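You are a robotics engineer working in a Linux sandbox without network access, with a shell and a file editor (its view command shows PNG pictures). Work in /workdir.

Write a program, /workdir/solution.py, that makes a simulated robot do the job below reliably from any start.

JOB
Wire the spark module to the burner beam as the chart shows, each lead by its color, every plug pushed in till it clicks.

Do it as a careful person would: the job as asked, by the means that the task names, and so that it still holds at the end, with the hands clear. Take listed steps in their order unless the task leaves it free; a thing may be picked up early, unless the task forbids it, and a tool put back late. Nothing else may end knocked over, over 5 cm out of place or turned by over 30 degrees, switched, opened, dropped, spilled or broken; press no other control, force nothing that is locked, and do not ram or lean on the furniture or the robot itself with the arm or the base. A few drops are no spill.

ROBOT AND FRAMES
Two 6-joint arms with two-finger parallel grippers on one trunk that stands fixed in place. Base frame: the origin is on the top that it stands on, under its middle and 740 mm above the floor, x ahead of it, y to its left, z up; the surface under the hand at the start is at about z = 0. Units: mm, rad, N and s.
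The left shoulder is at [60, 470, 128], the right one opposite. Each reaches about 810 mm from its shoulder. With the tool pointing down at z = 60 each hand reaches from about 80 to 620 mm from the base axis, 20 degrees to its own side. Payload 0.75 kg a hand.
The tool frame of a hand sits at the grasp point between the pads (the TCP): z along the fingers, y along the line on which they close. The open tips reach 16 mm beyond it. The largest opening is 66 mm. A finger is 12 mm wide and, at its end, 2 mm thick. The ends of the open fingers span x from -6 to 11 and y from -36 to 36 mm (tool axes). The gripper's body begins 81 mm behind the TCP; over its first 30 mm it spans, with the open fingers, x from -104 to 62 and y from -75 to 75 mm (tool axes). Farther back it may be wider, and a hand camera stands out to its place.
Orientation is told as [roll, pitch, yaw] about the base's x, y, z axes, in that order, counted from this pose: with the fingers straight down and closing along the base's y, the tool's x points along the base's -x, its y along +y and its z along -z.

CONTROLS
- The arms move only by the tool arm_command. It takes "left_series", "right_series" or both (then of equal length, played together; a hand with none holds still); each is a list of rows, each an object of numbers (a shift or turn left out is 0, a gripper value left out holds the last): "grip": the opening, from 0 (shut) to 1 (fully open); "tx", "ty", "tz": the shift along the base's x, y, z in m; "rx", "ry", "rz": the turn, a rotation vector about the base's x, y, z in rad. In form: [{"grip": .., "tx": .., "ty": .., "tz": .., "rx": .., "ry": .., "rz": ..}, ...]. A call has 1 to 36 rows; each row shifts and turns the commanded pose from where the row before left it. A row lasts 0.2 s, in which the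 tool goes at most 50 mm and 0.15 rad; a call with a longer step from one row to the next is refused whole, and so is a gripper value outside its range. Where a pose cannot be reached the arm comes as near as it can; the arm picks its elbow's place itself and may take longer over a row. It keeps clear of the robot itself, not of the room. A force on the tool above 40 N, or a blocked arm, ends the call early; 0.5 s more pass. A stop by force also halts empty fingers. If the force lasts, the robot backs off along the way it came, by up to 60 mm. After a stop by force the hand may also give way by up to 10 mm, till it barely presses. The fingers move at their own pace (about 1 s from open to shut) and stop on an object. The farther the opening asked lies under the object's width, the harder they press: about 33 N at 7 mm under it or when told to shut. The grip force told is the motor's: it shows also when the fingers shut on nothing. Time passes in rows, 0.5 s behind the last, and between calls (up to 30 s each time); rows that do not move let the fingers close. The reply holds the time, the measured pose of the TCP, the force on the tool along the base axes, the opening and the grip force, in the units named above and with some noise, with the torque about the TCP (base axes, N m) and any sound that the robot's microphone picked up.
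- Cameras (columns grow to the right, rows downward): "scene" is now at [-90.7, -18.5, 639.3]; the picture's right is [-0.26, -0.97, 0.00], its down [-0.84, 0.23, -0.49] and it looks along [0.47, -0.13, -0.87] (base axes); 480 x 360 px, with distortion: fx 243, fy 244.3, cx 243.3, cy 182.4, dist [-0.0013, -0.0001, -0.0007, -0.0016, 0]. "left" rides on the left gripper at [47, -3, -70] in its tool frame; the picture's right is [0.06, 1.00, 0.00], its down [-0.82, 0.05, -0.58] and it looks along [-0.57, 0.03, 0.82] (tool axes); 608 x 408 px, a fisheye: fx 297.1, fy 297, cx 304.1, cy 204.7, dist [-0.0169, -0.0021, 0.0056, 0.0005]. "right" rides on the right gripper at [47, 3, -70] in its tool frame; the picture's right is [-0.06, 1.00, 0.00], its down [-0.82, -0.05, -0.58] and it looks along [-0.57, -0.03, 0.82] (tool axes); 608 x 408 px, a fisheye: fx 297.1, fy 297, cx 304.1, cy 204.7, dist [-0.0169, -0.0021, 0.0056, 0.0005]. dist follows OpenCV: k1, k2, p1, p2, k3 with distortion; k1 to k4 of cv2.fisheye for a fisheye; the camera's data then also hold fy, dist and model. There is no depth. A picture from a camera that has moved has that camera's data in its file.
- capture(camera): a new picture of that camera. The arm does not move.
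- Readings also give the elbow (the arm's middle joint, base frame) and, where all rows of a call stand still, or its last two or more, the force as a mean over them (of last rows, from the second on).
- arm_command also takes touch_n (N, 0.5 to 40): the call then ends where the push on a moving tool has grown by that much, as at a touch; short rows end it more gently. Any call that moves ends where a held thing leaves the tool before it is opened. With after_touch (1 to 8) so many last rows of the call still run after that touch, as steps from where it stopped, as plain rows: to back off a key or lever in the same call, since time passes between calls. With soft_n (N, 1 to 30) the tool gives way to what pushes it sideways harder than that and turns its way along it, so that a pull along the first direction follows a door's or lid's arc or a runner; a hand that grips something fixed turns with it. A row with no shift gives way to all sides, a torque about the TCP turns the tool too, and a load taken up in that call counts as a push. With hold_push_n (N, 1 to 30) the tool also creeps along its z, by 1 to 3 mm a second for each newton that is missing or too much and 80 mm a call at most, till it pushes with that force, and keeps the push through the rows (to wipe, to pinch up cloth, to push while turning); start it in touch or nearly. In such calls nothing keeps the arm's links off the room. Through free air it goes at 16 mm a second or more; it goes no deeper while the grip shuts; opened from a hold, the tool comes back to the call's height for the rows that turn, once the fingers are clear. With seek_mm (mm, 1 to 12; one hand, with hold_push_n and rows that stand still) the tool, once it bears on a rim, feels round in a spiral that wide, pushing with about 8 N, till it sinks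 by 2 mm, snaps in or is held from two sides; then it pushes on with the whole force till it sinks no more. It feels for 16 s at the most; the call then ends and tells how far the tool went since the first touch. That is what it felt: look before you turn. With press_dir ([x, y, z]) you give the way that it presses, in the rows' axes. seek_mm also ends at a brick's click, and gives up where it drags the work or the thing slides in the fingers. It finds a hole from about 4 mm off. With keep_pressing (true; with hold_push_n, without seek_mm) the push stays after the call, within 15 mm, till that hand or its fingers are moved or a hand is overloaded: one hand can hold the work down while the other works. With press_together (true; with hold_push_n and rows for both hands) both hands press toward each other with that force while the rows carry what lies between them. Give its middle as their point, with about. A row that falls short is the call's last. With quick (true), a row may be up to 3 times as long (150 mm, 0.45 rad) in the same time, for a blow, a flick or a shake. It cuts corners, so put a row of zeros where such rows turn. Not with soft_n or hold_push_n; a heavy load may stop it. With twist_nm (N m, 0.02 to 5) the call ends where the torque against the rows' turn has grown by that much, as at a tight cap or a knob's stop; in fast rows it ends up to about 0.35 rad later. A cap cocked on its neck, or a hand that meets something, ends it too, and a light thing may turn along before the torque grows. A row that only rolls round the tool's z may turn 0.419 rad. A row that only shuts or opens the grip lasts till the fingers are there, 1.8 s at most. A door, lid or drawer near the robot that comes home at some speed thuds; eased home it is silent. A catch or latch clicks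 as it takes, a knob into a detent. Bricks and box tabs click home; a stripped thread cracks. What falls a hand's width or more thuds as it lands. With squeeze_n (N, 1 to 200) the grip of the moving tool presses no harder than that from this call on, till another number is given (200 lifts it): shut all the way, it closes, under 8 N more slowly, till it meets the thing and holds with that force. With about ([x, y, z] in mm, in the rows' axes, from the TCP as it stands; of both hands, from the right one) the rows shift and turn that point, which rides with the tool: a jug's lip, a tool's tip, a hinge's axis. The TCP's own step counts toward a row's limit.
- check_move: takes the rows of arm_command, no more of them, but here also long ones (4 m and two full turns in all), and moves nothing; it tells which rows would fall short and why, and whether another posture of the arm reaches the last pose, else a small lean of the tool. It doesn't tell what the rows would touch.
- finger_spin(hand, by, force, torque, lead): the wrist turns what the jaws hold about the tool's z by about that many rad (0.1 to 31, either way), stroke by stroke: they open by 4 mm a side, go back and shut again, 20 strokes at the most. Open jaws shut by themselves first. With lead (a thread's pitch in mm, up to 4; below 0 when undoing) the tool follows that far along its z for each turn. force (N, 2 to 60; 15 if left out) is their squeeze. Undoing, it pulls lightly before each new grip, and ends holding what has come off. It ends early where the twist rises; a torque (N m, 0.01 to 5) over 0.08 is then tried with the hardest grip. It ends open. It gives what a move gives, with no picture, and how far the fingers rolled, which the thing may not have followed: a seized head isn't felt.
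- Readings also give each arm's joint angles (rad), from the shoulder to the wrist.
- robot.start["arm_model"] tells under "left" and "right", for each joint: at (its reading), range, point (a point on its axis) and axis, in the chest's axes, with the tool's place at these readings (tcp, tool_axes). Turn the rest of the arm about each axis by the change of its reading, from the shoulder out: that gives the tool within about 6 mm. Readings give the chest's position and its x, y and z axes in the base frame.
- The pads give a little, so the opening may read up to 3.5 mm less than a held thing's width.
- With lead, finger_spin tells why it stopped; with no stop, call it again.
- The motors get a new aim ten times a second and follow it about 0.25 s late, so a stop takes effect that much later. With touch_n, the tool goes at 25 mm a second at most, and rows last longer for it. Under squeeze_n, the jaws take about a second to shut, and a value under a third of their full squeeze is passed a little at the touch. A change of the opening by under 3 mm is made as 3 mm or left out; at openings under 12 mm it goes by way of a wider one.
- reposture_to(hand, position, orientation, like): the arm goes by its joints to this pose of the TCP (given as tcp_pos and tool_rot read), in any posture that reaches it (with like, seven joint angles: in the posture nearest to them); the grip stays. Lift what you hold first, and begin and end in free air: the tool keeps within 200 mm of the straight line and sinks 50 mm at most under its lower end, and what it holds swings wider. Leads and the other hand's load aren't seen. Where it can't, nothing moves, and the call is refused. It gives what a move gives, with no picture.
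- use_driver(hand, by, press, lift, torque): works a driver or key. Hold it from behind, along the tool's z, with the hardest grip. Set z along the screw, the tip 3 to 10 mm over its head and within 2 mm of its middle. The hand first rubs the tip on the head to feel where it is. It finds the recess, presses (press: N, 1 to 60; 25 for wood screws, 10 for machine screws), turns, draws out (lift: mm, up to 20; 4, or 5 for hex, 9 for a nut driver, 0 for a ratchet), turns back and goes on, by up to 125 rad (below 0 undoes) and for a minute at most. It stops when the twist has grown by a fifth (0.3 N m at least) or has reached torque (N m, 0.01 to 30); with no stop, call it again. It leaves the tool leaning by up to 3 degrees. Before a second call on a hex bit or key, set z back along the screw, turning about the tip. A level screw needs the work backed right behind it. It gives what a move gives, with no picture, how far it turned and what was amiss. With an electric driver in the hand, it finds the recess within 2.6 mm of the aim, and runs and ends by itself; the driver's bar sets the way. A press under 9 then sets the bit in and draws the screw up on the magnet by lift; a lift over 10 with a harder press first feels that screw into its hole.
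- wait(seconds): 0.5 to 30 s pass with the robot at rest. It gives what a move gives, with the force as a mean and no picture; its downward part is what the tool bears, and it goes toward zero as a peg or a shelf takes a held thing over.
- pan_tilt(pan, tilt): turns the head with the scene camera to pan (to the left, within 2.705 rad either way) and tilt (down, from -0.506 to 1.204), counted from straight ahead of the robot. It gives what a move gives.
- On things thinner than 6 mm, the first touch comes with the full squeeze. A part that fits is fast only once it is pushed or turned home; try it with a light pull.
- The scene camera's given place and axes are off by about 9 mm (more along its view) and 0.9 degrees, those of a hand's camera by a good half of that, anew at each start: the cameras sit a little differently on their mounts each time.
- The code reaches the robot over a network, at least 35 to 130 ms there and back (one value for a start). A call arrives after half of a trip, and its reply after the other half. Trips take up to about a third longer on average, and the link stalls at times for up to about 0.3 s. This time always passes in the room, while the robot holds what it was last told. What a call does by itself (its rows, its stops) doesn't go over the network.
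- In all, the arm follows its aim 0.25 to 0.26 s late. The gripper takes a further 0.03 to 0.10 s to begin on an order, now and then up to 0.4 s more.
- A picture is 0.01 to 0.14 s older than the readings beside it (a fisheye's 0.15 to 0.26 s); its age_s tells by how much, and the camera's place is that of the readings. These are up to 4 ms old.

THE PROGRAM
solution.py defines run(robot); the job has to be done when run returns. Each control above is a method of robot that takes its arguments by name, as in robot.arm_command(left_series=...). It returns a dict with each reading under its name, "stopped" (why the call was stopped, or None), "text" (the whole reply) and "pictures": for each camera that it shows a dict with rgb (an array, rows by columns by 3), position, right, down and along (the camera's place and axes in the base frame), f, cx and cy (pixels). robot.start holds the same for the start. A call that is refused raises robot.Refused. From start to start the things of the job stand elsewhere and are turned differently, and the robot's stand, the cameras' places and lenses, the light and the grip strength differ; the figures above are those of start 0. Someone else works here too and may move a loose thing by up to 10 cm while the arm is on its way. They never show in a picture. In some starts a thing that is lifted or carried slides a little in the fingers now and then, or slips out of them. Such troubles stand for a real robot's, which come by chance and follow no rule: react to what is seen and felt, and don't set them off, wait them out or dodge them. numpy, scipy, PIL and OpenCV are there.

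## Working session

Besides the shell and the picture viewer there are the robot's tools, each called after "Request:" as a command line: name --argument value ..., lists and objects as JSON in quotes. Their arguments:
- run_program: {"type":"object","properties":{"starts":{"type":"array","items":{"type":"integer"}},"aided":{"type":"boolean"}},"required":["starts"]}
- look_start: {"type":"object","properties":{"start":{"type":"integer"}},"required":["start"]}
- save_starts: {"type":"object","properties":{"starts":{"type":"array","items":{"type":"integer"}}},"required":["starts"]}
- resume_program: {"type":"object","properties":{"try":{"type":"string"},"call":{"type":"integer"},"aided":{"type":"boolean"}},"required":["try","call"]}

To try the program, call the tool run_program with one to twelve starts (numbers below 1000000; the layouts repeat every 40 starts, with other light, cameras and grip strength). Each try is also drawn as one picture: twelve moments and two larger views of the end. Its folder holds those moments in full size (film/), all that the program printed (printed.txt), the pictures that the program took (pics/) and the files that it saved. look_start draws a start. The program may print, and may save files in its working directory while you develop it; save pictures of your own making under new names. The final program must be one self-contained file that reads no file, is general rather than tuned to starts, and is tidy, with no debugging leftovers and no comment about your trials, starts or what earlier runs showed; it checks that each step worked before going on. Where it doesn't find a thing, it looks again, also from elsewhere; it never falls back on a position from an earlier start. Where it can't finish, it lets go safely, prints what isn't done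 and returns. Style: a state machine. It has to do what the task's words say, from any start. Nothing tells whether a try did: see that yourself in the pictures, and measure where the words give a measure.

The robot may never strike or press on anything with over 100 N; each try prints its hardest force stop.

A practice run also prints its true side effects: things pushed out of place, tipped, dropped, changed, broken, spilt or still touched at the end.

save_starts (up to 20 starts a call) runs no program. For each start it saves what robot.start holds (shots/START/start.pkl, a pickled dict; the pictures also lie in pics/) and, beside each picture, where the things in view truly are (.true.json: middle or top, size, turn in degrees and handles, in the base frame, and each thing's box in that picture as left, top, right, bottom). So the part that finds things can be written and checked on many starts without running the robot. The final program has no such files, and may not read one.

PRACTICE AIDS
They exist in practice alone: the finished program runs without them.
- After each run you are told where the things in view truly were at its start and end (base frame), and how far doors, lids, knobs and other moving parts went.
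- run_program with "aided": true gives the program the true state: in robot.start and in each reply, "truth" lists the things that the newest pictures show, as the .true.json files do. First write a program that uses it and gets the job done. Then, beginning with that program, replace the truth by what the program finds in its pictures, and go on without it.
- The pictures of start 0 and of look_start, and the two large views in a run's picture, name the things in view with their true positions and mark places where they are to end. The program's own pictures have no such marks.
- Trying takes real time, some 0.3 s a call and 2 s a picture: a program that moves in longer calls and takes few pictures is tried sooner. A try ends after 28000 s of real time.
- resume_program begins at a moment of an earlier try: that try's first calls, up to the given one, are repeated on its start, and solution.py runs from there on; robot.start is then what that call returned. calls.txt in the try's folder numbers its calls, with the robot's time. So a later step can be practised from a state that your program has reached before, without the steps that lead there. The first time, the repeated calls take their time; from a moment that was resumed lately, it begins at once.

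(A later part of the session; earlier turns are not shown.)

Request:
run_program --starts '[720,761,803,845,887,930,971,1013,1054,1096,1137,1185]' --aided true

```text
start 720: the program ran to its end; ended at 839 s after 436 calls; force stops 0; side effects: none; picture: runs/025_start720/film.png
truly, at the start (base frame, mm): red lead middle [256.0, -71.0, 3.0]; red plug middle [377.0, -47.0, 7.0], turned -97.0 degrees; red plug middle [367.0, -126.0, 7.0], turned -97.0 degrees; yellow lead middle [127.0, -283.0, 3.0]; yellow plug middle [239.0, -232.0, 7.0], turned -84.0 degrees; yellow plug middle [248.0, -311.0, 7.0], turned -84.0 degrees; blue lead middle [269.0, 55.0, 3.0]; blue plug middle [384.0, 100.0, 7.0], turned -88.0 degrees; blue plug middle [387.0, 19.0, 7.0], turned -88.0 degrees; white lead middle [295.0, -246.0, 3.0]; white plug middle [425.0, -228.0, 6.0], turned -114.0 degrees; white plug middle [393.0, -300.0, 7.0], turned -114.0 degrees; green lead middle [199.0, 203.0, 3.0]; green plug middle [322.0, 213.0, 7.0], turned -104.0 degrees; green plug middle [303.0, 136.0, 7.0], turned -104.0 degrees
truly, at the end (base frame, mm): red lead middle [338.0, 47.0, 15.0]; red plug middle [459.0, 145.0, 32.0], turned -90.0 degrees; red plug middle [427.0, -66.0, 32.0], turned -90.0 degrees; yellow lead middle [332.0, 40.0, 16.0]; yellow plug middle [459.0, 65.0, 32.0], turned -90.0 degrees; yellow plug middle [427.0, -32.0, 32.0], turned -90.0 degrees; blue lead middle [332.0, -218.0, 16.0]; blue plug middle [427.0, -134.0, 32.0], turned -90.0 degrees; blue plug middle [459.0, -285.0, 32.0], turned -90.0 degrees; white lead middle [348.0, -240.0, 16.0]; white plug middle [427.0, -100.0, 32.0], turned -89.0 degrees; white plug middle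 [459.0, -355.0, 32.0], turned -91.0 degrees; green lead middle [330.0, -214.0, 17.0]; green plug middle [427.0, -168.0, 32.0], turned -90.0 degrees; green plug middle [459.0, -220.0, 32.0], turned -90.0 degrees
All leads are plugged in as the chart shows.
calls 436 pics 143 sim 838.5 real 1689 red:2 PUSH:11 white:2 blue:3 SHIFT:3 yellow:4 LAY_DOWN:2 green:4

start 761: the program ran to its end; ended at 861 s after 448 calls; force stops 0; side effects: none; picture: runs/025_start761/film.png
truly, at the start (base frame, mm): red lead middle [211.0, -62.0, 3.0]; red plug middle [333.0, -47.0, 7.0], turned -102.0 degrees; red plug middle [317.0, -125.0, 7.0], turned -102.0 degrees; yellow lead middle [261.0, -300.0, 4.0]; yellow plug middle [373.0, -247.0, 6.0], turned -84.0 degrees; yellow plug middle [382.0, -327.0, 6.0], turned -84.0 degrees; blue lead middle [227.0, 54.0, 4.0]; blue plug middle [343.0, 73.0, 6.0], turned -98.0 degrees; blue plug middle [343.0, 26.0, 7.0], turned -87.0 degrees; white lead middle [247.0, -253.0, 3.0]; white plug middle [359.0, -201.0, 7.0], turned -84.0 degrees; white plug middle [368.0, -281.0, 7.0], turned -84.0 degrees; green lead middle [297.0, 70.0, 3.0]; green plug middle [405.0, 127.0, 7.0], turned -84.0 degrees; green plug middle [421.0, 48.0, 7.0], turned -81.0 degrees
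truly, at the end (base frame, mm): red lead middle [338.0, 47.0, 15.0]; red plug middle [459.0, 145.0, 32.0], turned -90.0 degrees; red plug middle [427.0, -66.0, 32.0], turned -90.0 degrees; yellow lead middle [342.0, 25.0, 19.0]; yellow plug middle [427.0, -32.0, 32.0], turned -90.0 degrees; yellow plug middle [459.0, 65.0, 32.0], turned -90.0 degrees; blue lead middle [331.0, -217.0, 15.0]; blue plug middle [427.0, -134.0, 32.0], turned -90.0 degrees; blue plug middle [457.0, -285.0, 32.0], turned -90.0 degrees; white lead middle [345.0, -234.0, 21.0]; white plug middle [427.0, -100.0, 32.0], turned -90.0 degrees; white plug middle [459.0, -355.0, 32.0], turned -90.0 degrees; green lead middle [329.0, -209.0, 17.0]; green plug middle [427.0, -168.0, 32.0], turned -90.0 degrees; green plug middle [459.0, -220.0, 32.0], turned -90.0 degrees
All leads are plugged in as the chart shows.
calls 448 pics 144 sim 860.8 real 1715 white:4 red:2 PUSH:10 blue:3 SHIFT:4 green:3 yellow:4 UNCOVER:1

start 803: the program ran to its end; ended at 776 s after 408 calls; force stops 0; side effects: none; picture: runs/025_start803/film.png
truly, at the start (base frame, mm): red lead middle [259.0, -73.0, 3.0]; red plug middle [373.0, -27.0, 7.0], turned -87.0 degrees; red plug middle [377.0, -107.0, 7.0], turned -87.0 degrees; yellow lead middle [353.0, -390.0, 3.0]; yellow plug middle [468.0, -348.0, 7.0], turned -89.0 degrees; yellow plug middle [470.0, -428.0, 7.0], turned -89.0 degrees; blue lead middle [315.0, 35.0, 3.0]; blue plug middle [428.0, 85.0, 7.0], turned -85.0 degrees; blue plug middle [435.0, 5.0, 7.0], turned -85.0 degrees; white lead middle [353.0, -163.0, 3.0]; white plug middle [479.0, -170.0, 7.0], turned -116.0 degrees; white plug middle [444.0, -242.0, 7.0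], turned -116.0 degrees; green lead middle [193.0, 167.0, 3.0]; green plug middle [317.0, 173.0, 7.0], turned -106.0 degrees; green plug middle [294.0, 96.0, 7.0], turned -106.0 degrees
truly, at the end (base frame, mm): red lead middle [388.0, 97.0, 15.0]; red plug middle [509.0, 195.0, 32.0], turned -90.0 degrees; red plug middle [477.0, -16.0, 32.0], turned -90.0 degrees; yellow lead middle [379.0, 80.0, 17.0]; yellow plug middle [509.0, 115.0, 32.0], turned -90.0 degrees; yellow plug middle [477.0, 18.0, 32.0], turned -90.0 degrees; blue lead middle [382.0, -170.0, 19.0]; blue plug middle [509.0, -235.0, 32.0], turned 90.0 degrees; blue plug middle [477.0, -84.0, 32.0], turned 90.0 degrees; white lead middle [396.0, -185.0, 16.0]; white plug middle [477.0, -50.0, 32.0], turned -90.0 degrees; white plug middle [509.0, -305.0, 32.0], turned -90.0 degrees; green lead middle [380.0, -163.0, 18.0]; green plug middle [477.0, -118.0, 32.0], turned -90.0 degrees; green plug middle [509.0, -170.0, 32.0], turned -90.0 degrees
All leads are plugged in as the chart shows.
calls 408 pics 132 sim 776.0 real 1587 red:2 PUSH:10 white:2 blue:3 SHIFT:3 green:3 yellow:3

start 845: the program ran to its end; ended at 894 s after 487 calls; force stops 0; side effects: none; picture: runs/025_start845/film.png
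truly, at the start (base frame, mm): red lead middle [261.0, 4.0, 3.0]; red plug middle [370.0, 61.0, 7.0], turned -81.0 degrees; red plug middle [383.0, -18.0, 7.0], turned -81.0 degrees; yellow lead middle [223.0, -244.0, 3.0]; yellow plug middle [345.0, -227.0, 7.0], turned -101.0 degrees; yellow plug middle [330.0, -306.0, 7.0], turned -101.0 degrees; blue lead middle [205.0, 54.0, 4.0]; blue plug middle [322.0, 95.0, 7.0], turned -92.0 degrees; blue plug middle [322.0, 13.0, 6.0], turned -88.0 degrees; white lead middle [297.0, -136.0, 3.0]; white plug middle [418.0, -110.0, 7.0], turned -97.0 degrees; white plug middle [408.0, -190.0, 7.0], turned -97.0 degrees; green lead middle [244.0, 319.0, 3.0]; green plug middle [366.0, 335.0, 7.0], turned -101.0 degrees; green plug middle [350.0, 256.0, 7.0], turned -101.0 degrees
truly, at the end (base frame, mm): red lead middle [388.0, 147.0, 15.0]; red plug middle [509.0, 245.0, 32.0], turned -90.0 degrees; red plug middle [477.0, 34.0, 32.0], turned -90.0 degrees; yellow lead middle [380.0, 131.0, 16.0]; yellow plug middle [509.0, 165.0, 32.0], turned -90.0 degrees; yellow plug middle [477.0, 68.0, 32.0], turned -90.0 degrees; blue lead middle [382.0, -120.0, 16.0]; blue plug middle [477.0, -34.0, 32.0], turned -90.0 degrees; blue plug middle [509.0, -185.0, 32.0], turned -90.0 degrees; white lead middle [397.0, -132.0, 15.0]; white plug middle [477.0, 0.0, 32.0], turned -90.0 degrees; white plug middle [509.0, -255.0, 32.0], turned -90.0 degrees; green lead middle [406.0, -73.0, 27.0]; green plug middle [477.0, -68.0, 32.0], turned 90.0 degrees; green plug middle [509.0, -120.0, 32.0], turned 90.0 degrees
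PUSH: the white plug does not click
All leads are plugged in as the chart shows.
calls 487 pics 163 sim 893.6 real 1691 red:3 white:3 PUSH:13 RECOVER:1 blue:2 yellow:4 SHIFT:2 LAY_DOWN:3 green:5

start 887: the program ran to its end; ended at 1114 s after 631 calls; force stops 0; side effects: none; picture: runs/025_start887/film.png
truly, at the start (base frame, mm): red lead middle [274.0, -87.0, 3.0]; red plug middle [385.0, -33.0, 7.0], turned -83.0 degrees; red plug middle [395.0, -113.0, 7.0], turned -83.0 degrees; yellow lead middle [272.0, -361.0, 3.0]; yellow plug middle [388.0, -320.0, 7.0], turned -89.0 degrees; yellow plug middle [389.0, -400.0, 7.0], turned -89.0 degrees; blue lead middle [174.0, -39.0, 4.0]; blue plug middle [260.0, 48.0, 7.0], turned -62.0 degrees; blue plug middle [297.0, -21.0, 7.0], turned -66.0 degrees; white lead middle [184.0, -103.0, 6.0]; white plug middle [309.0, -111.0, 7.0], turned -110.0 degrees; white plug middle [275.0, -186.0, 6.0], turned -116.0 degrees; green lead middle [206.0, 119.0, 3.0]; green plug middle [297.0, 203.0, 7.0], turned -66.0 degrees; green plug middle [329.0, 129.0, 7.0], turned -66.0 degrees
truly, at the end (base frame, mm): red lead middle [339.0, 48.0, 14.0]; red plug middle [459.0, 145.0, 32.0], turned -89.0 degrees; red plug middle [427.0, -66.0, 32.0], turned -90.0 degrees; yellow lead middle [303.0, -59.0, 15.0]; yellow plug middle [459.0, 65.0, 32.0], turned 90.0 degrees; yellow plug middle [158.0, -214.0, 7.0], turned -39.0 degrees; blue lead middle [331.0, -219.0, 15.0]; blue plug middle [427.0, -134.0, 32.0], turned -90.0 degrees; blue plug middle [458.0, -285.0, 32.0], turned -90.0 degrees; white lead middle [347.0, -234.0, 14.0]; white plug middle [427.0, -100.0, 32.0], turned -90.0 degrees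; white plug middle [459.0, -355.0, 32.0], turned -90.0 degrees; green lead middle [329.0, -210.0, 17.0]; green plug middle [427.0, -168.0, 32.0], turned -90.0 degrees; green plug middle [459.0, -220.0, 32.0], turned -90.0 degrees
PUSH: the white plug does not click
REACH: the right arm cannot reach there
REACH: the right arm cannot reach there
REACH: the right arm cannot reach there
REACH: the right arm cannot reach there
REACH: the right arm cannot reach there
REACH: the right arm cannot reach there
REACH: the right arm cannot reach there
REACH: the right arm cannot reach there
REACH: the right arm cannot reach there
REACH: the right arm cannot reach there
REACH: the right arm cannot reach there
REACH: the right arm cannot reach there
REACH: the right arm cannot reach there
REACH: the right arm cannot reach there
REACH: the right arm cannot reach there
REACH: the right arm cannot reach there
REACH: the right arm cannot reach there
REACH: the right arm cannot reach there
REACH: the right arm cannot reach there
REACH: the right arm cannot reach there
REACH: the right arm cannot reach there
REACH: the right arm cannot reach there
REACH: the right arm cannot reach there
REACH: the right arm cannot reach there
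REACH: the right arm cannot reach there
REACH: the right arm cannot reach there
REACH: the right arm cannot reach there
REACH: the right arm cannot reach there
REACH: the right arm cannot reach there
REACH: the right arm cannot reach there
REACH: the right arm cannot reach there
REACH: the right arm cannot reach there
REACH: the right arm cannot reach there
REACH: the right arm cannot reach there
REACH: the right arm cannot reach there
REACH: the right arm cannot reach there
REACH: the right arm cannot reach there
REACH: the right arm cannot reach there
Not done: yellow to module socket A.
calls 631 pics 200 sim 1113.5 real 1967 white:4 PUSH:10 RECOVER:39 SHIFT:4 red:4 blue:2 yellow:40 green:4 LAY_DOWN:1

start 930: the program ran to its end; ended at 792 s after 423 calls; force stops 0; side effects: none; picture: runs/025_start930/film.png
truly, at the start (base frame, mm): red lead middle [272.0, -98.0, 3.0]; red plug middle [363.0, -14.0, 7.0], turned -66.0 degrees; red plug middle [395.0, -87.0, 7.0], turned -66.0 degrees; yellow lead middle [204.0, -272.0, 3.0]; yellow plug middle [298.0, -193.0, 7.0], turned -69.0 degrees; yellow plug middle [327.0, -267.0, 7.0], turned -69.0 degrees; blue lead middle [255.0, 115.0, 3.0]; blue plug middle [378.0, 126.0, 7.0], turned -104.0 degrees; blue plug middle [358.0, 48.0, 7.0], turned -104.0 degrees; white lead middle [322.0, -226.0, 6.0]; white plug middle [411.0, -141.0, 7.0], turned -67.0 degrees; white plug middle [443.0, -215.0, 7.0], turned -67.0 degrees; green lead middle [332.0, 185.0, 3.0]; green plug middle [422.0, 247.0, 7.0], turned -60.0 degrees; green plug middle [462.0, 178.0, 7.0], turned -60.0 degrees
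truly, at the end (base frame, mm): red lead middle [388.0, 95.0, 15.0]; red plug middle [509.0, 195.0, 32.0], turned -90.0 degrees; red plug middle [477.0, -16.0, 32.0], turned -90.0 degrees; yellow lead middle [380.0, 80.0, 16.0]; yellow plug middle [509.0, 115.0, 32.0], turned -90.0 degrees; yellow plug middle [477.0, 18.0, 32.0], turned -89.0 degrees; blue lead middle [382.0, -172.0, 15.0]; blue plug middle [477.0, -84.0, 32.0], turned -90.0 degrees; blue plug middle [509.0, -235.0, 32.0], turned -90.0 degrees; white lead middle [396.0, -183.0, 14.0]; white plug middle [477.0, -50.0, 32.0], turned -90.0 degrees; white plug middle [509.0, -305.0, 32.0], turned -90.0 degrees; green lead middle [381.0, -124.0, 17.0]; green plug middle [477.0, -118.0, 32.0], turned -90.0 degrees; green plug middle [509.0, -170.0, 32.0], turned -90.0 degrees
All leads are plugged in as the chart shows.
calls 423 pics 136 sim 791.6 real 1547 white:2 PUSH:10 red:3 UNCOVER:1 blue:3 SHIFT:3 green:3 yellow:3

start 971: the program ran to its end; ended at 839 s after 448 calls; force stops 0; side effects: none; picture: runs/025_start971/film.png
truly, at the start (base frame, mm): red lead middle [259.0, -21.0, 4.0]; red plug middle [378.0, 9.0, 6.0], turned -93.0 degrees; red plug middle [372.0, -70.0, 6.0], turned -95.0 degrees; yellow lead middle [348.0, -403.0, 3.0]; yellow plug middle [426.0, -307.0, 7.0], turned -58.0 degrees; yellow plug middle [468.0, -375.0, 7.0], turned -58.0 degrees; blue lead middle [291.0, 70.0, 4.0]; blue plug middle [391.0, 147.0, 7.0], turned -73.0 degrees; blue plug middle [411.0, 69.0, 6.0], turned -71.0 degrees; white lead middle [222.0, -138.0, 3.0]; white plug middle [343.0, -115.0, 7.0], turned -98.0 degrees; white plug middle [332.0, -194.0, 7.0], turned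 -98.0 degrees; green lead middle [278.0, 242.0, 3.0]; green plug middle [399.0, 265.0, 7.0], turned -98.0 degrees; green plug middle [388.0, 186.0, 7.0], turned -98.0 degrees
truly, at the end (base frame, mm): red lead middle [388.0, 97.0, 16.0]; red plug middle [509.0, 195.0, 32.0], turned -90.0 degrees; red plug middle [477.0, -16.0, 32.0], turned -90.0 degrees; yellow lead middle [380.0, 81.0, 17.0]; yellow plug middle [509.0, 115.0, 32.0], turned -90.0 degrees; yellow plug middle [477.0, 18.0, 32.0], turned -89.0 degrees; blue lead middle [381.0, -167.0, 15.0]; blue plug middle [477.0, -84.0, 32.0], turned -90.0 degrees; blue plug middle [509.0, -235.0, 32.0], turned -90.0 degrees; white lead middle [396.0, -183.0, 15.0]; white plug middle [477.0, -50.0, 32.0], turned -90.0 degrees; white plug middle [509.0, -305.0, 32.0], turned -90.0 degrees; green lead middle [380.0, -162.0, 18.0]; green plug middle [477.0, -118.0, 32.0], turned -90.0 degrees; green plug middle [509.0, -170.0, 32.0], turned -90.0 degrees
SHIFT: the fingers have not closed on the blue cable alone
All leads are plugged in as the chart shows.
calls 448 pics 148 sim 839.0 real 1658 red:3 white:2 PUSH:10 blue:4 SHIFT:4 RECOVER:1 yellow:3 green:3

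start 1013: the program ran to its end; ended at 1108 s after 599 calls; force stops 1, the hardest at 40 N; side effects: none; picture: runs/025_start1013/film.png
truly, at the start (base frame, mm): red lead middle [311.0, 64.0, 3.0]; red plug middle [439.0, 90.0, 7.0], turned -112.0 degrees; red plug middle [408.0, 16.0, 7.0], turned -112.0 degrees; yellow lead middle [185.0, -192.0, 3.0]; yellow plug middle [304.0, -161.0, 7.0], turned -94.0 degrees; yellow plug middle [298.0, -241.0, 7.0], turned -95.0 degrees; blue lead middle [212.0, 141.0, 4.0]; blue plug middle [318.0, 204.0, 7.0], turned -79.0 degrees; blue plug middle [335.0, 124.0, 7.0], turned -79.0 degrees; white lead middle [315.0, -131.0, 3.0]; white plug middle [432.0, -91.0, 7.0], turned -90.0 degrees; white plug middle [432.0, -171.0, 7.0], turned -90.0 degrees; green lead middle [295.0, 161.0, 3.0]; green plug middle [365.0, 262.0, 7.0], turned -52.0 degrees; green plug middle [413.0, 198.0, 7.0], turned -52.0 degrees
truly, at the end (base frame, mm): red lead middle [390.0, 182.0, 15.0]; red plug middle [509.0, 295.0, 32.0], turned -90.0 degrees; red plug middle [477.0, 84.0, 32.0], turned -91.0 degrees; yellow lead middle [379.0, 175.0, 19.0]; yellow plug middle [509.0, 215.0, 32.0], turned -90.0 degrees; yellow plug middle [476.0, 118.0, 32.0], turned -90.0 degrees; blue lead middle [381.0, -63.0, 15.0]; blue plug middle [477.0, 16.0, 32.0], turned -90.0 degrees; blue plug middle [509.0, -135.0, 32.0], turned -90.0 degrees; white lead middle [398.0, -78.0, 27.0]; white plug middle [509.0, -205.0, 32.0], turned 90.0 degrees; white plug middle [477.0, 50.0, 32.0], turned 90.0 degrees; green lead middle [383.0, -21.0, 18.0]; green plug middle [477.0, -18.0, 32.0], turned -90.0 degrees; green plug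 middle [509.0, -70.0, 32.0], turned -91.0 degrees
PUSH: the yellow plug does not click
SHIFT: the left arm cannot reach there
All leads are plugged in as the chart shows.
calls 599 pics 190 sim 1108.0 real 1998 red:2 PUSH:13 white:5 blue:3 SHIFT:5 green:3 yellow:7 LAY_DOWN:1 UNCOVER:2 A:1 RESEAT:2 RECOVER:2 2:1

start 1054: the program ran to its end; ended at 828 s after 449 calls; force stops 0; side effects: none; picture: runs/025_start1054/film.png
truly, at the start (base frame, mm): red lead middle [281.0, -16.0, 3.0]; red plug middle [374.0, 66.0, 7.0], turned -68.0 degrees; red plug middle [405.0, -8.0, 7.0], turned -68.0 degrees; yellow lead middle [292.0, -288.0, 3.0]; yellow plug middle [389.0, -211.0, 7.0], turned -71.0 degrees; yellow plug middle [416.0, -287.0, 7.0], turned -71.0 degrees; blue lead middle [297.0, 152.0, 3.0]; blue plug middle [415.0, 189.0, 7.0], turned -91.0 degrees; blue plug middle [413.0, 109.0, 7.0], turned -91.0 degrees; white lead middle [325.0, -150.0, 3.0]; white plug middle [415.0, -66.0, 7.0], turned -66.0 degrees; white plug middle [448.0, -139.0, 7.0], turned -66.0 degrees; green lead middle [212.0, 310.0, 3.0]; green plug middle [319.0, 370.0, 7.0], turned -79.0 degrees; green plug middle [334.0, 292.0, 7.0], turned -79.0 degrees
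truly, at the end (base frame, mm): red lead middle [388.0, 197.0, 16.0]; red plug middle [509.0, 295.0, 32.0], turned -90.0 degrees; red plug middle [477.0, 84.0, 32.0], turned -90.0 degrees; yellow lead middle [379.0, 181.0, 17.0]; yellow plug middle [509.0, 215.0, 32.0], turned -90.0 degrees; yellow plug middle [477.0, 118.0, 32.0], turned -90.0 degrees; blue lead middle [382.0, -69.0, 16.0]; blue plug middle [477.0, 16.0, 32.0], turned -90.0 degrees; blue plug middle [509.0, -135.0, 32.0], turned -90.0 degrees; white lead middle [396.0, -82.0, 15.0]; white plug middle [477.0, 50.0, 32.0], turned -90.0 degrees; white plug middle [509.0, -205.0, 32.0], turned -90.0 degrees; green lead middle [380.0, -63.0, 18.0]; green plug middle [477.0, -18.0, 32.0], turned -90.0 degrees; green plug middle [509.0, -70.0, 32.0], turned -90.0 degrees
All leads are plugged in as the chart shows.
calls 449 pics 149 sim 827.7 real 1595 red:2 PUSH:10 white:2 blue:3 SHIFT:3 yellow:4 UNCOVER:1 green:3

start 1096: the program ran to its end; ended at 920 s after 492 calls; force stops 0; side effects: none; picture: runs/025_start1096/film.png
truly, at the start (base frame, mm): red lead middle [267.0, -64.0, 3.0]; red plug middle [378.0, -12.0, 7.0], turned -84.0 degrees; red plug middle [387.0, -92.0, 7.0], turned -84.0 degrees; yellow lead middle [257.0, -373.0, 3.0]; yellow plug middle [364.0, -307.0, 7.0], turned -70.0 degrees; yellow plug middle [376.0, -381.0, 7.0], turned -79.0 degrees; blue lead middle [288.0, 89.0, 3.0]; blue plug middle [406.0, 126.0, 7.0], turned -92.0 degrees; blue plug middle [404.0, 45.0, 7.0], turned -92.0 degrees; white lead middle [260.0, -257.0, 3.0]; white plug middle [340.0, -163.0, 7.0], turned -59.0 degrees; white plug middle [381.0, -231.0, 7.0], turned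 -62.0 degrees; green lead middle [209.0, 257.0, 3.0]; green plug middle [332.0, 257.0, 7.0], turned -109.0 degrees; green plug middle [306.0, 181.0, 7.0], turned -109.0 degrees
truly, at the end (base frame, mm): red lead middle [389.0, 97.0, 14.0]; red plug middle [509.0, 195.0, 32.0], turned -90.0 degrees; red plug middle [477.0, -16.0, 32.0], turned -90.0 degrees; yellow lead middle [410.0, 42.0, 26.0]; yellow plug middle [477.0, 18.0, 32.0], turned -90.0 degrees; yellow plug middle [509.0, 115.0, 32.0], turned -90.0 degrees; blue lead middle [382.0, -170.0, 15.0]; blue plug middle [477.0, -84.0, 32.0], turned -90.0 degrees; white lead middle [396.0, -182.0, 15.0]; white plug middle [477.0, -50.0, 32.0], turned -90.0 degrees; white plug middle [509.0, -305.0, 32.0], turned -90.0 degrees; green lead middle [382.0, -170.0, 18.0]; green plug middle [477.0, -118.0, 32.0], turned -90.0 degrees
UNCOVER: the fingers have not closed on the yellow cable alone
UNCOVER: the fingers have not closed on the yellow cable alone
All leads are plugged in as the chart shows.
calls 492 pics 159 sim 920.3 real 1692 red:2 PUSH:10 white:2 blue:3 SHIFT:3 yellow:7 UNCOVER:3 RECOVER:2 LAY_DOWN:1 green:3

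start 1137: the program ran to its end; ended at 942 s after 496 calls; force stops 0; side effects: none; picture: runs/025_start1137/film.png
truly, at the start (base frame, mm): red lead middle [255.0, -87.0, 4.0]; red plug middle [377.0, -82.0, 6.0], turned -106.0 degrees; red plug middle [355.0, -159.0, 7.0], turned -106.0 degrees; yellow lead middle [167.0, -291.0, 4.0]; yellow plug middle [286.0, -317.0, 7.0], turned -123.0 degrees; yellow plug middle [246.0, -387.0, 7.0], turned -122.0 degrees; blue lead middle [169.0, -29.0, 3.0]; blue plug middle [292.0, -15.0, 7.0], turned -102.0 degrees; blue plug middle [275.0, -93.0, 7.0], turned -102.0 degrees; white lead middle [254.0, -252.0, 3.0]; white plug middle [365.0, -198.0, 7.0], turned -83.0 degrees; white plug middle [375.0, -278.0, 7.0], turned -83.0 degrees; green lead middle [260.0, 237.0, 3.0]; green plug middle [382.0, 260.0, 7.0], turned -98.0 degrees; green plug middle [370.0, 181.0, 7.0], turned -98.0 degrees
truly, at the end (base frame, mm): red lead middle [338.0, 46.0, 15.0]; red plug middle [459.0, 145.0, 32.0], turned -90.0 degrees; red plug middle [427.0, -66.0, 32.0], turned -90.0 degrees; yellow lead middle [329.0, 26.0, 16.0]; yellow plug middle [459.0, 65.0, 32.0], turned -90.0 degrees; yellow plug middle [427.0, -32.0, 32.0], turned -90.0 degrees; blue lead middle [332.0, -221.0, 14.0]; blue plug middle [427.0, -134.0, 32.0], turned -90.0 degrees; blue plug middle [459.0, -285.0, 32.0], turned -90.0 degrees; white lead middle [345.0, -231.0, 18.0]; white plug middle [427.0, -100.0, 32.0], turned -90.0 degrees; white plug middle [459.0, -355.0, 32.0], turned -90.0 degrees; green lead middle [331.0, -215.0, 17.0]; green plug middle [427.0, -168.0, 32.0], turned -90.0 degrees; green plug middle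 [459.0, -220.0, 32.0], turned -90.0 degrees
UNCOVER: there is no hold on the yellow cable
UNCOVER: there is no hold on the yellow cable
UNCOVER: there is no hold on the yellow cable
UNCOVER: there is no hold on the yellow cable
All leads are plugged in as the chart shows.
calls 496 pics 159 sim 942.3 real 1810 red:2 PUSH:10 white:4 blue:3 SHIFT:4 yellow:7 UNCOVER:4 RECOVER:4 green:4 LAY_DOWN:1

start 1185: the program ran to its end; ended at 756 s after 402 calls; force stops 0; side effects: none; picture: runs/025_start1185/film.png
truly, at the start (base frame, mm): red lead middle [283.0, -29.0, 3.0]; red plug middle [406.0, -21.0, 7.0], turned -100.0 degrees; red plug middle [385.0, -97.0, 7.0], turned -107.0 degrees; yellow lead middle [352.0, -380.0, 3.0]; yellow plug middle [472.0, -349.0, 7.0], turned -94.0 degrees; yellow plug middle [466.0, -429.0, 7.0], turned -94.0 degrees; blue lead middle [270.0, 71.0, 3.0]; blue plug middle [396.0, 121.0, 7.0], turned -82.0 degrees; blue plug middle [377.0, 42.0, 7.0], turned -83.0 degrees; white lead middle [266.0, -207.0, 3.0]; white plug middle [375.0, -148.0, 7.0], turned -81.0 degrees; white plug middle [388.0, -227.0, 7.0], turned -81.0 degrees; green lead middle [199.0, 176.0, 3.0]; green plug middle [322.0, 171.0, 7.0], turned -111.0 degrees; green plug middle [292.0, 91.0, 7.0], turned -114.0 degrees
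truly, at the end (base frame, mm): red lead middle [388.0, 97.0, 15.0]; red plug middle [509.0, 195.0, 32.0], turned -90.0 degrees; red plug middle [477.0, -16.0, 32.0], turned -90.0 degrees; yellow lead middle [380.0, 81.0, 16.0]; yellow plug middle [509.0, 115.0, 32.0], turned -90.0 degrees; yellow plug middle [477.0, 18.0, 32.0], turned -90.0 degrees; blue lead middle [381.0, -170.0, 18.0]; blue plug middle [477.0, -84.0, 32.0], turned -90.0 degrees; blue plug middle [509.0, -235.0, 32.0], turned -90.0 degrees; white lead middle [396.0, -182.0, 16.0]; white plug middle [477.0, -50.0, 32.0], turned -90.0 degrees; white plug middle [509.0, -305.0, 32.0], turned -90.0 degrees; green lead middle [380.0, -160.0, 16.0]; green plug middle [477.0, -118.0, 32.0], turned -90.0 degrees; green plug middle [509.0, -170.0, 32.0], turned -90.0 degrees
All leads are plugged in as the chart shows.
calls 402 pics 130 sim 755.6 real 1519 red:2 PUSH:10 white:2 blue:4 green:3 SHIFT:3 yellow:3
```

```bash
cd /workdir; ls; ls src dev; wc -l src/*; cat dev/build.sh; ls runs | tail -20
```

```text
dev
pics
runs
shots
solution.py
src
start0
v
dev:
a1.py
a2.py
a3.py
a4.py
a5.py
a6.py
arm.py
arm2.py
ba.pkl
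ba.py
ba2.pkl
ba2.py
ba3.py
base.py
brief.sh
build.sh
c1.py
c2.py
c3.py
cam.py
debug.py
e1.py
e2.py
e3.py
e4.py
e5.py
e6.py
e7.py
e8.py
ed.py
ends.py
fin.py
fing.py
g1.py
glyph.py
h1.py
h2.py
h3.py
h4.py
h5.py
h6.py
h7.py
ih.py
ih2.py
kin.py
lib.py
lib023.py
loc.pkl
m1.py
m2.py
m3.py
m4.py
m5.py
mont.py
obs.pkl
off.py
ortho.pkl
pu.py
r1.py
replay.py
resume.py
see.py
seq.py
show.py
solution_016.py
src_016
src_022
src_023
t1.py
t2.py
t3.py
t4.py
t5.py
t5b.py
t6.py
t7.py
t8.py
t9.py
top.py
ver.py
w1.py
weak.py
x1.py
x2.py

src:
p0_head.py
p1_geometry.py
p2_marks.py
p3_leads.py
p4_arm.py
p5_job.py
   63 src/p0_head.py
  213 src/p1_geometry.py
  290 src/p2_marks.py
  347 src/p3_leads.py
  238 src/p4_arm.py
  752 src/p5_job.py
 1903 total
#!/bin/bash
# build.sh [extra dev files]: the library goes to dev/lib.py, the program to solution.py
cd /workdir; cat src/p?_*.py > dev/lib.py
if [ $# -gt 0 ]; then if [ "$1" = final ]; then cp dev/lib.py solution.py; else cat dev/lib.py "$@" > solution.py; fi; fi
024_start378
024_start460
024_start501
024_start541
024_start543
024_start583
024_start667
024_start707
025_start1013
025_start1054
025_start1096
025_start1137
025_start1185
025_start720
025_start761
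025_start803
025_start845
025_start887
025_start930
025_start971
```

```bash
cd /workdir; cat src/p4_arm.py
```

```text
# ---------------------------------------------------------------- one arm

class Trouble(Exception):
    """A step has not worked."""


class Lag:
    """Learns how far an arm's joints stay behind their commands.

    Its state holds, for each joint, the friction, the sag under the arm's weight and a rest that fades as
    the arm moves on. The first six rows of its covariance tell how well the commanded pose is known.
    """

    FRICTION = np.array([2.8, 15.5, 8, 2.8, 4, 2.6]) * 1e-3
    SAG = np.array([0, 46, 16, 20, 30, 0]) * 1e-6
    SCATTER = np.array([1.2, 1.5, 2, 2.5, 2.5, 2.5]) * 1e-3
    AIM, REST = np.array([6, 6, 6, 0.015, 0.015, 0.015]), np.full(6, 3.5e-3)

    def __init__(self, chain):
        self.chain = chain
        self.way = np.zeros(6)
        self.state = np.r_[self.FRICTION, self.SAG, np.zeros(6)]
        self.first = np.diag(np.r_[self.AIM, 5e-4 + 0.15 * self.FRICTION, 2e-7 + 0.25 * self.SAG, self.REST]) ** 2
        self.cover = self.first.copy()

    def slopes(self, angles):
        return np.hstack([np.diag(self.way), np.diag(self.chain.jacobian(angles)[1][2]), np.eye(6)])

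    def command(self, before, angles):
        """What to command so that the joints, coming from before, come to rest at these angles."""
        self.way = np.where(np.abs(angles - before) > 0.0005, np.sign(angles - before), self.way)
        return angles + self.slopes(angles) @ self.state

    def after_stop(self, angles):
        """The pose that the arm must be aimed at when a stop has left it standing at these angles."""
        self.way = np.zeros(6)
        self.cover[:6, :6] += np.diag(self.AIM) ** 2
        return self.chain.pose(self.command(angles, angles))

    def learn(self, command, start, end):
        """Take in how a move has ended; returns the pose that it must truly have been aimed at.

        An end far from the expected one counts for little, since the hand may have touched something.
        """
        keep = np.r_[np.ones(18), np.full(6, np.exp(-np.linalg.norm(end - start) - 0.03))]
        self.state *= keep[6:]
        self.cover = self.cover * np.outer(keep, keep) + (1.002 - keep ** 2) * self.first
        pose, jacobian = self.chain.jacobian(end)
        surprise = command - end - self.slopes(end) @ self.state
        telling = (np.abs(end - start) > 0.002) | (surprise * self.way > 0)
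        slopes = np.hstack([inv(jacobian) @ block_diag(np.eye(3), pose[:3, :3]), self.slopes(end)])[telling]
        trust = inv(slopes @ self.cover @ slopes.T + np.diag(self.SCATTER[telling] ** 2))
        oddness = max(surprise[telling] @ trust @ surprise[telling] / 20, 1)
        gain = self.cover @ slopes.T @ trust / oddness ** 2
        change = gain @ np.clip(surprise[telling], -0.03, 0.03)
        self.state += change[6:]
        self.cover -= gain @ slopes @ self.cover
        self.cover = (self.cover + self.cover.T) / 2 + 0.03 * min(oddness - 1, 3) * self.first
        return shifted(self.chain.pose(command), -change[:3]) @ frame(axes=turn(-change[3:6]))


class Arm:
    """Moves one hand to true poses in the work frame, making up for the joints' friction and sag."""

    STIFFNESS = np.array([170, 250, 350, 100, 160, 30]) * 1e3
    HULL = np.array([[x, y, -81] for x in (-104, -20, 62) for y in (-75, 0, 75)]
                    + [[x, y, -110] for x in (-104, 62) for y in (-75, 75)]
                    + [[65, y, -60] for y in (-20, 20)]
                    + [[x, side * y, z] for side in (1, -1)
                       for z, y, *xs in ((16, 14, -3, 7), (0, 20, -6, 11), (-15, 25, -8, 15), (-30, 30, -11, 17),
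                                         (-36, 37, -12, 20), (-42, 53, -14, 24), (-50, 75, -20, 26)) for x in xs])

    def __init__(self, robot, side):
        self.robot, self.side, self.sign = robot, side, SIDES[side]
        self.chain = Chain(robot.start, side)
        self.locator = Locator(self.chain, OUT_OF_REACH)
        self.read(robot.start)
        self.aim = self.chain.pose(self.angles)
        self.lag = Lag(self.chain)

    @property
    def pose(self):
        return self.locator.tool(self.angles)

    def station(self, x, out, z, pitch=0.0):
        """A hand pose that is given from the robot's base, out mm to this arm's own side."""
        return inv(self.locator.parts()[1]) @ frame([x, out * self.sign, z], hand_axes(pitch=pitch))

    def read(self, reply):
        def reading(name):
            return np.array(reply[f'{self.side}_{name}'], float)

        pose = frame(reading('tcp_pos'), Rotation.from_euler('xyz', reading('tool_rot')).as_matrix() @ FINGERS_DOWN)
        self.angles = self.chain.solve(pose, reading('joint angles')[self.chain.moving])[0]
        self.opening, self.force = float(reading('grip_width')), reading('force')
        self.clicked = any(sound in str(reply.get('heard')) for sound in ('snap', 'click'))

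    def strain(self, angles):
        """Nil for an easy posture; over 1 near full stretch, a straight wrist or a joint's limit."""
        room = np.minimum(angles - self.chain.limits[:, 0], self.chain.limits[:, 1] - angles).min()
        return max((1.05 - angles[2]) / 0.55, (0.7 - angles[4]) / 0.45, (0.35 - room) / 0.25, 0)

    def collides(self, pose, seated):
        """Whether the hand would meet the table, the work, a seated plug or the robot itself."""
        x, y, z = carry(pose, self.HULL).T
        top = np.where(np.abs(y) < 25, BUTTON[2] + 10, MODULE_HEIGHT + 4)
        module = (x > -1.5) & (np.abs(y) < MODULE_HALF_WIDTH + 4) & (z < top)
        beam = (x > MODULE_DEPTH - 3) & (np.abs(y) < BEAM_HALF_WIDTH + 25) & (z < BEAM_HEIGHT + 10)
        plugs = [(x > socket.place[0] - 55) & (np.hypot(y - socket.place[1], z - SOCKET_HEIGHT) < 11)
                 for socket in seated]
        hand = carry(self.locator.parts()[1] @ pose, np.vstack([self.HULL, [[0, 0, -200]]]))[:, :2]
        shoulder = self.chain.points[0, :2]
        return ((module | beam | (x > 150) | (z < -4)).any() or np.any(plugs)
                or np.linalg.norm(hand, axis=1).min() < 85 or np.linalg.norm(hand - shoulder, axis=1).min() < 130
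                or np.linalg.norm(np.linspace(shoulder, hand[-1], 20), axis=1).min() < 110)

    def effort(self, poses, seated=(), stretch=FULL_STRETCH):
        """The worst strain over the poses; infinite if one is out of reach or would collide."""
        worst = 0.0
        for pose in poses:
            in_base = self.locator.parts()[1] @ pose
            if np.linalg.norm(self.chain.stretch(in_base)) > stretch or self.collides(pose, seated):
                return np.inf
            swing = np.arctan2(*(in_base[:2, 3] - self.chain.points[0, :2])[::-1])
            twist = wrap(np.arctan2(-in_base[0, 1], in_base[1, 1]) - swing)
            sense = self.chain.axes[0, 2]
            angles, miss = self.locator.solve(pose, np.array([sense * swing, 0.7, 1.3, 0, 1.1, -sense * twist]))
            worst = max(worst, self.strain(angles))
            if miss > 0.5 or worst > 1:
                return np.inf
        return worst

    def route(self, goals, pace):
        """Joint angles along straight lines through the goals, with a rest at each."""
        path, angles, pose = [], self.angles, self.pose
        for goal in goals:
            shift, rotation = difference(pose, goal)
            count = int(max(np.linalg.norm(shift) / pace, np.linalg.norm(rotation) / 0.12)) + 1
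            for share in np.arange(1, count + 1) / count:
                between = frame(pose[:3, 3] + share * shift, turn(share * rotation) @ pose[:3, :3])
                angles, miss = self.locator.solve(between, angles)
                if miss > 3:
                    raise Trouble(f'the {self.side} arm cannot reach there')
                path.append(angles)
            path.append(angles)
            pose = goal
        return path

    def send(self, rows):
        before = self.angles
        for first in range(0, len(rows), 36):
            reply = self.robot.arm_command(**{f'{self.side}_series': rows[first:first + 36]})
            self.read(reply)
            if reply['stopped']:
                self.aim = self.lag.after_stop(self.angles)
                raise Trouble(f"the {self.side} arm was stopped: {reply['stopped']}")
        self.locator.travel(400 * np.linalg.norm(self.angles - before))

    def move(self, *goals, pace=42.0, opening=None, push=None):
        """Go through the goals; with push, end by pressing along the work frame's x with that force."""
        start, rows = self.angles, []
        path = self.route(goals, pace)
        befores, loads = [start] + path, np.zeros(len(path))
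        jacobian, forward = self.chain.jacobian(path[-1])[1], np.r_[self.locator.parts()[1][:3, 0], 0, 0, 0]
        if push is not None:
            path += [path[-1]] * 2
            befores = np.array(path) - (path[-1] - start + np.linalg.solve(jacobian, 5 * forward))
            loads = np.r_[loads[1:], 0.5, 1, 1] * push
        lever = jacobian.T @ forward / self.STIFFNESS
        for before, angles, load in zip(befores, path, loads):
            command = self.lag.command(before, angles) + load * lever
            aim = self.chain.pose(command)
            shift, rotation = difference(self.aim, aim)
            count = int(max(np.linalg.norm(shift) / 49, np.linalg.norm(rotation) / 0.145)) + 1
            steps = np.r_[shift / 1000, rotation] / count
            rows += [dict(zip(('tx', 'ty', 'tz', 'rx', 'ry', 'rz'), steps.tolist())) for _ in range(count)]
            self.aim = aim
        if opening is not None:
            rows[0]['grip'] = opening / FULL_OPENING
        self.send(rows)
        if push is None:
            self.aim = self.lag.learn(command, start, self.angles)

    def fly(self, goal, opening=None):
        """Go to the goal by a way that stays above the plugs and off the beam."""
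        def clear(pose, front, floor):
            x, y, z = pose[:3, 3]
            return frame([min(x, front), y, max(z, floor)], pose[:3, :3])

        stops = [self.pose]
        for stop in (clear(self.pose, np.inf, 55), clear(self.pose, -65, 80), clear(goal, -65, 80)):
            if min(distance(stop, stops[-1]), distance(stop, goal)) > 10:
                stops.append(stop)
        self.move(*stops[1:], goal, opening=opening)

    def grip(self, opening):
        self.send([{'grip': min(opening / FULL_OPENING, 1.0)}, {'tx': 0.0}, {'tx': 0.0}])

    def bears_down(self):
        return self.force[2] > 11

    def shut(self):
        """Shut the fingers, taking the strain off the joints first if they bear on the table."""
        if self.bears_down():
            self.lag.way = np.zeros(6)
            self.move(self.pose)
        self.grip(0)

    def picture(self):
        return View(self.robot.capture(camera=self.side)['pictures'][self.side])

    def look(self, seated=(), held=None):
        """A picture with its pose corrected by the sockets in view, and with the fingers masked."""
        view = self.picture()
        view.mount, view.opening = self.locator.mount, self.opening
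        view.pose = self.pose @ view.mount
        hide_fingers(view, self.opening + 3.2 * (held is not None))
        past_fingers = view.open.copy()
        for plug in [home(socket) for socket in seated] + ([] if held is None else [self.pose @ held]):
            view.open[plug_patch(view, plug, 0.8)] = 0
        view.marks = self.locator.register(view, self.angles, seated)
        view.open, view.seated = past_fingers, [home(socket) for socket in seated]
        return view


def home(socket):
    """The pose of a plug that is pushed all the way into a socket."""
    return frame(socket.place - BARREL_HALF * AHEAD)


def grasp_pose(pitch, along, depth, flipped=False):
    """The tool's pose in a plug's or cable's frame: pads at x = along, fingertips depth under the axis."""
    height = 16.3 * np.cos(pitch) + 7.3 * np.sin(pitch) - depth
    ahead = (height - 2.3 * np.sin(pitch)) * np.tan(pitch) - 2.3 * np.cos(pitch)
    return (frame(along * AHEAD, turn(UP * np.pi * flipped))
            @ frame([-ahead, 0, height], hand_axes(pitch=pitch)))
```

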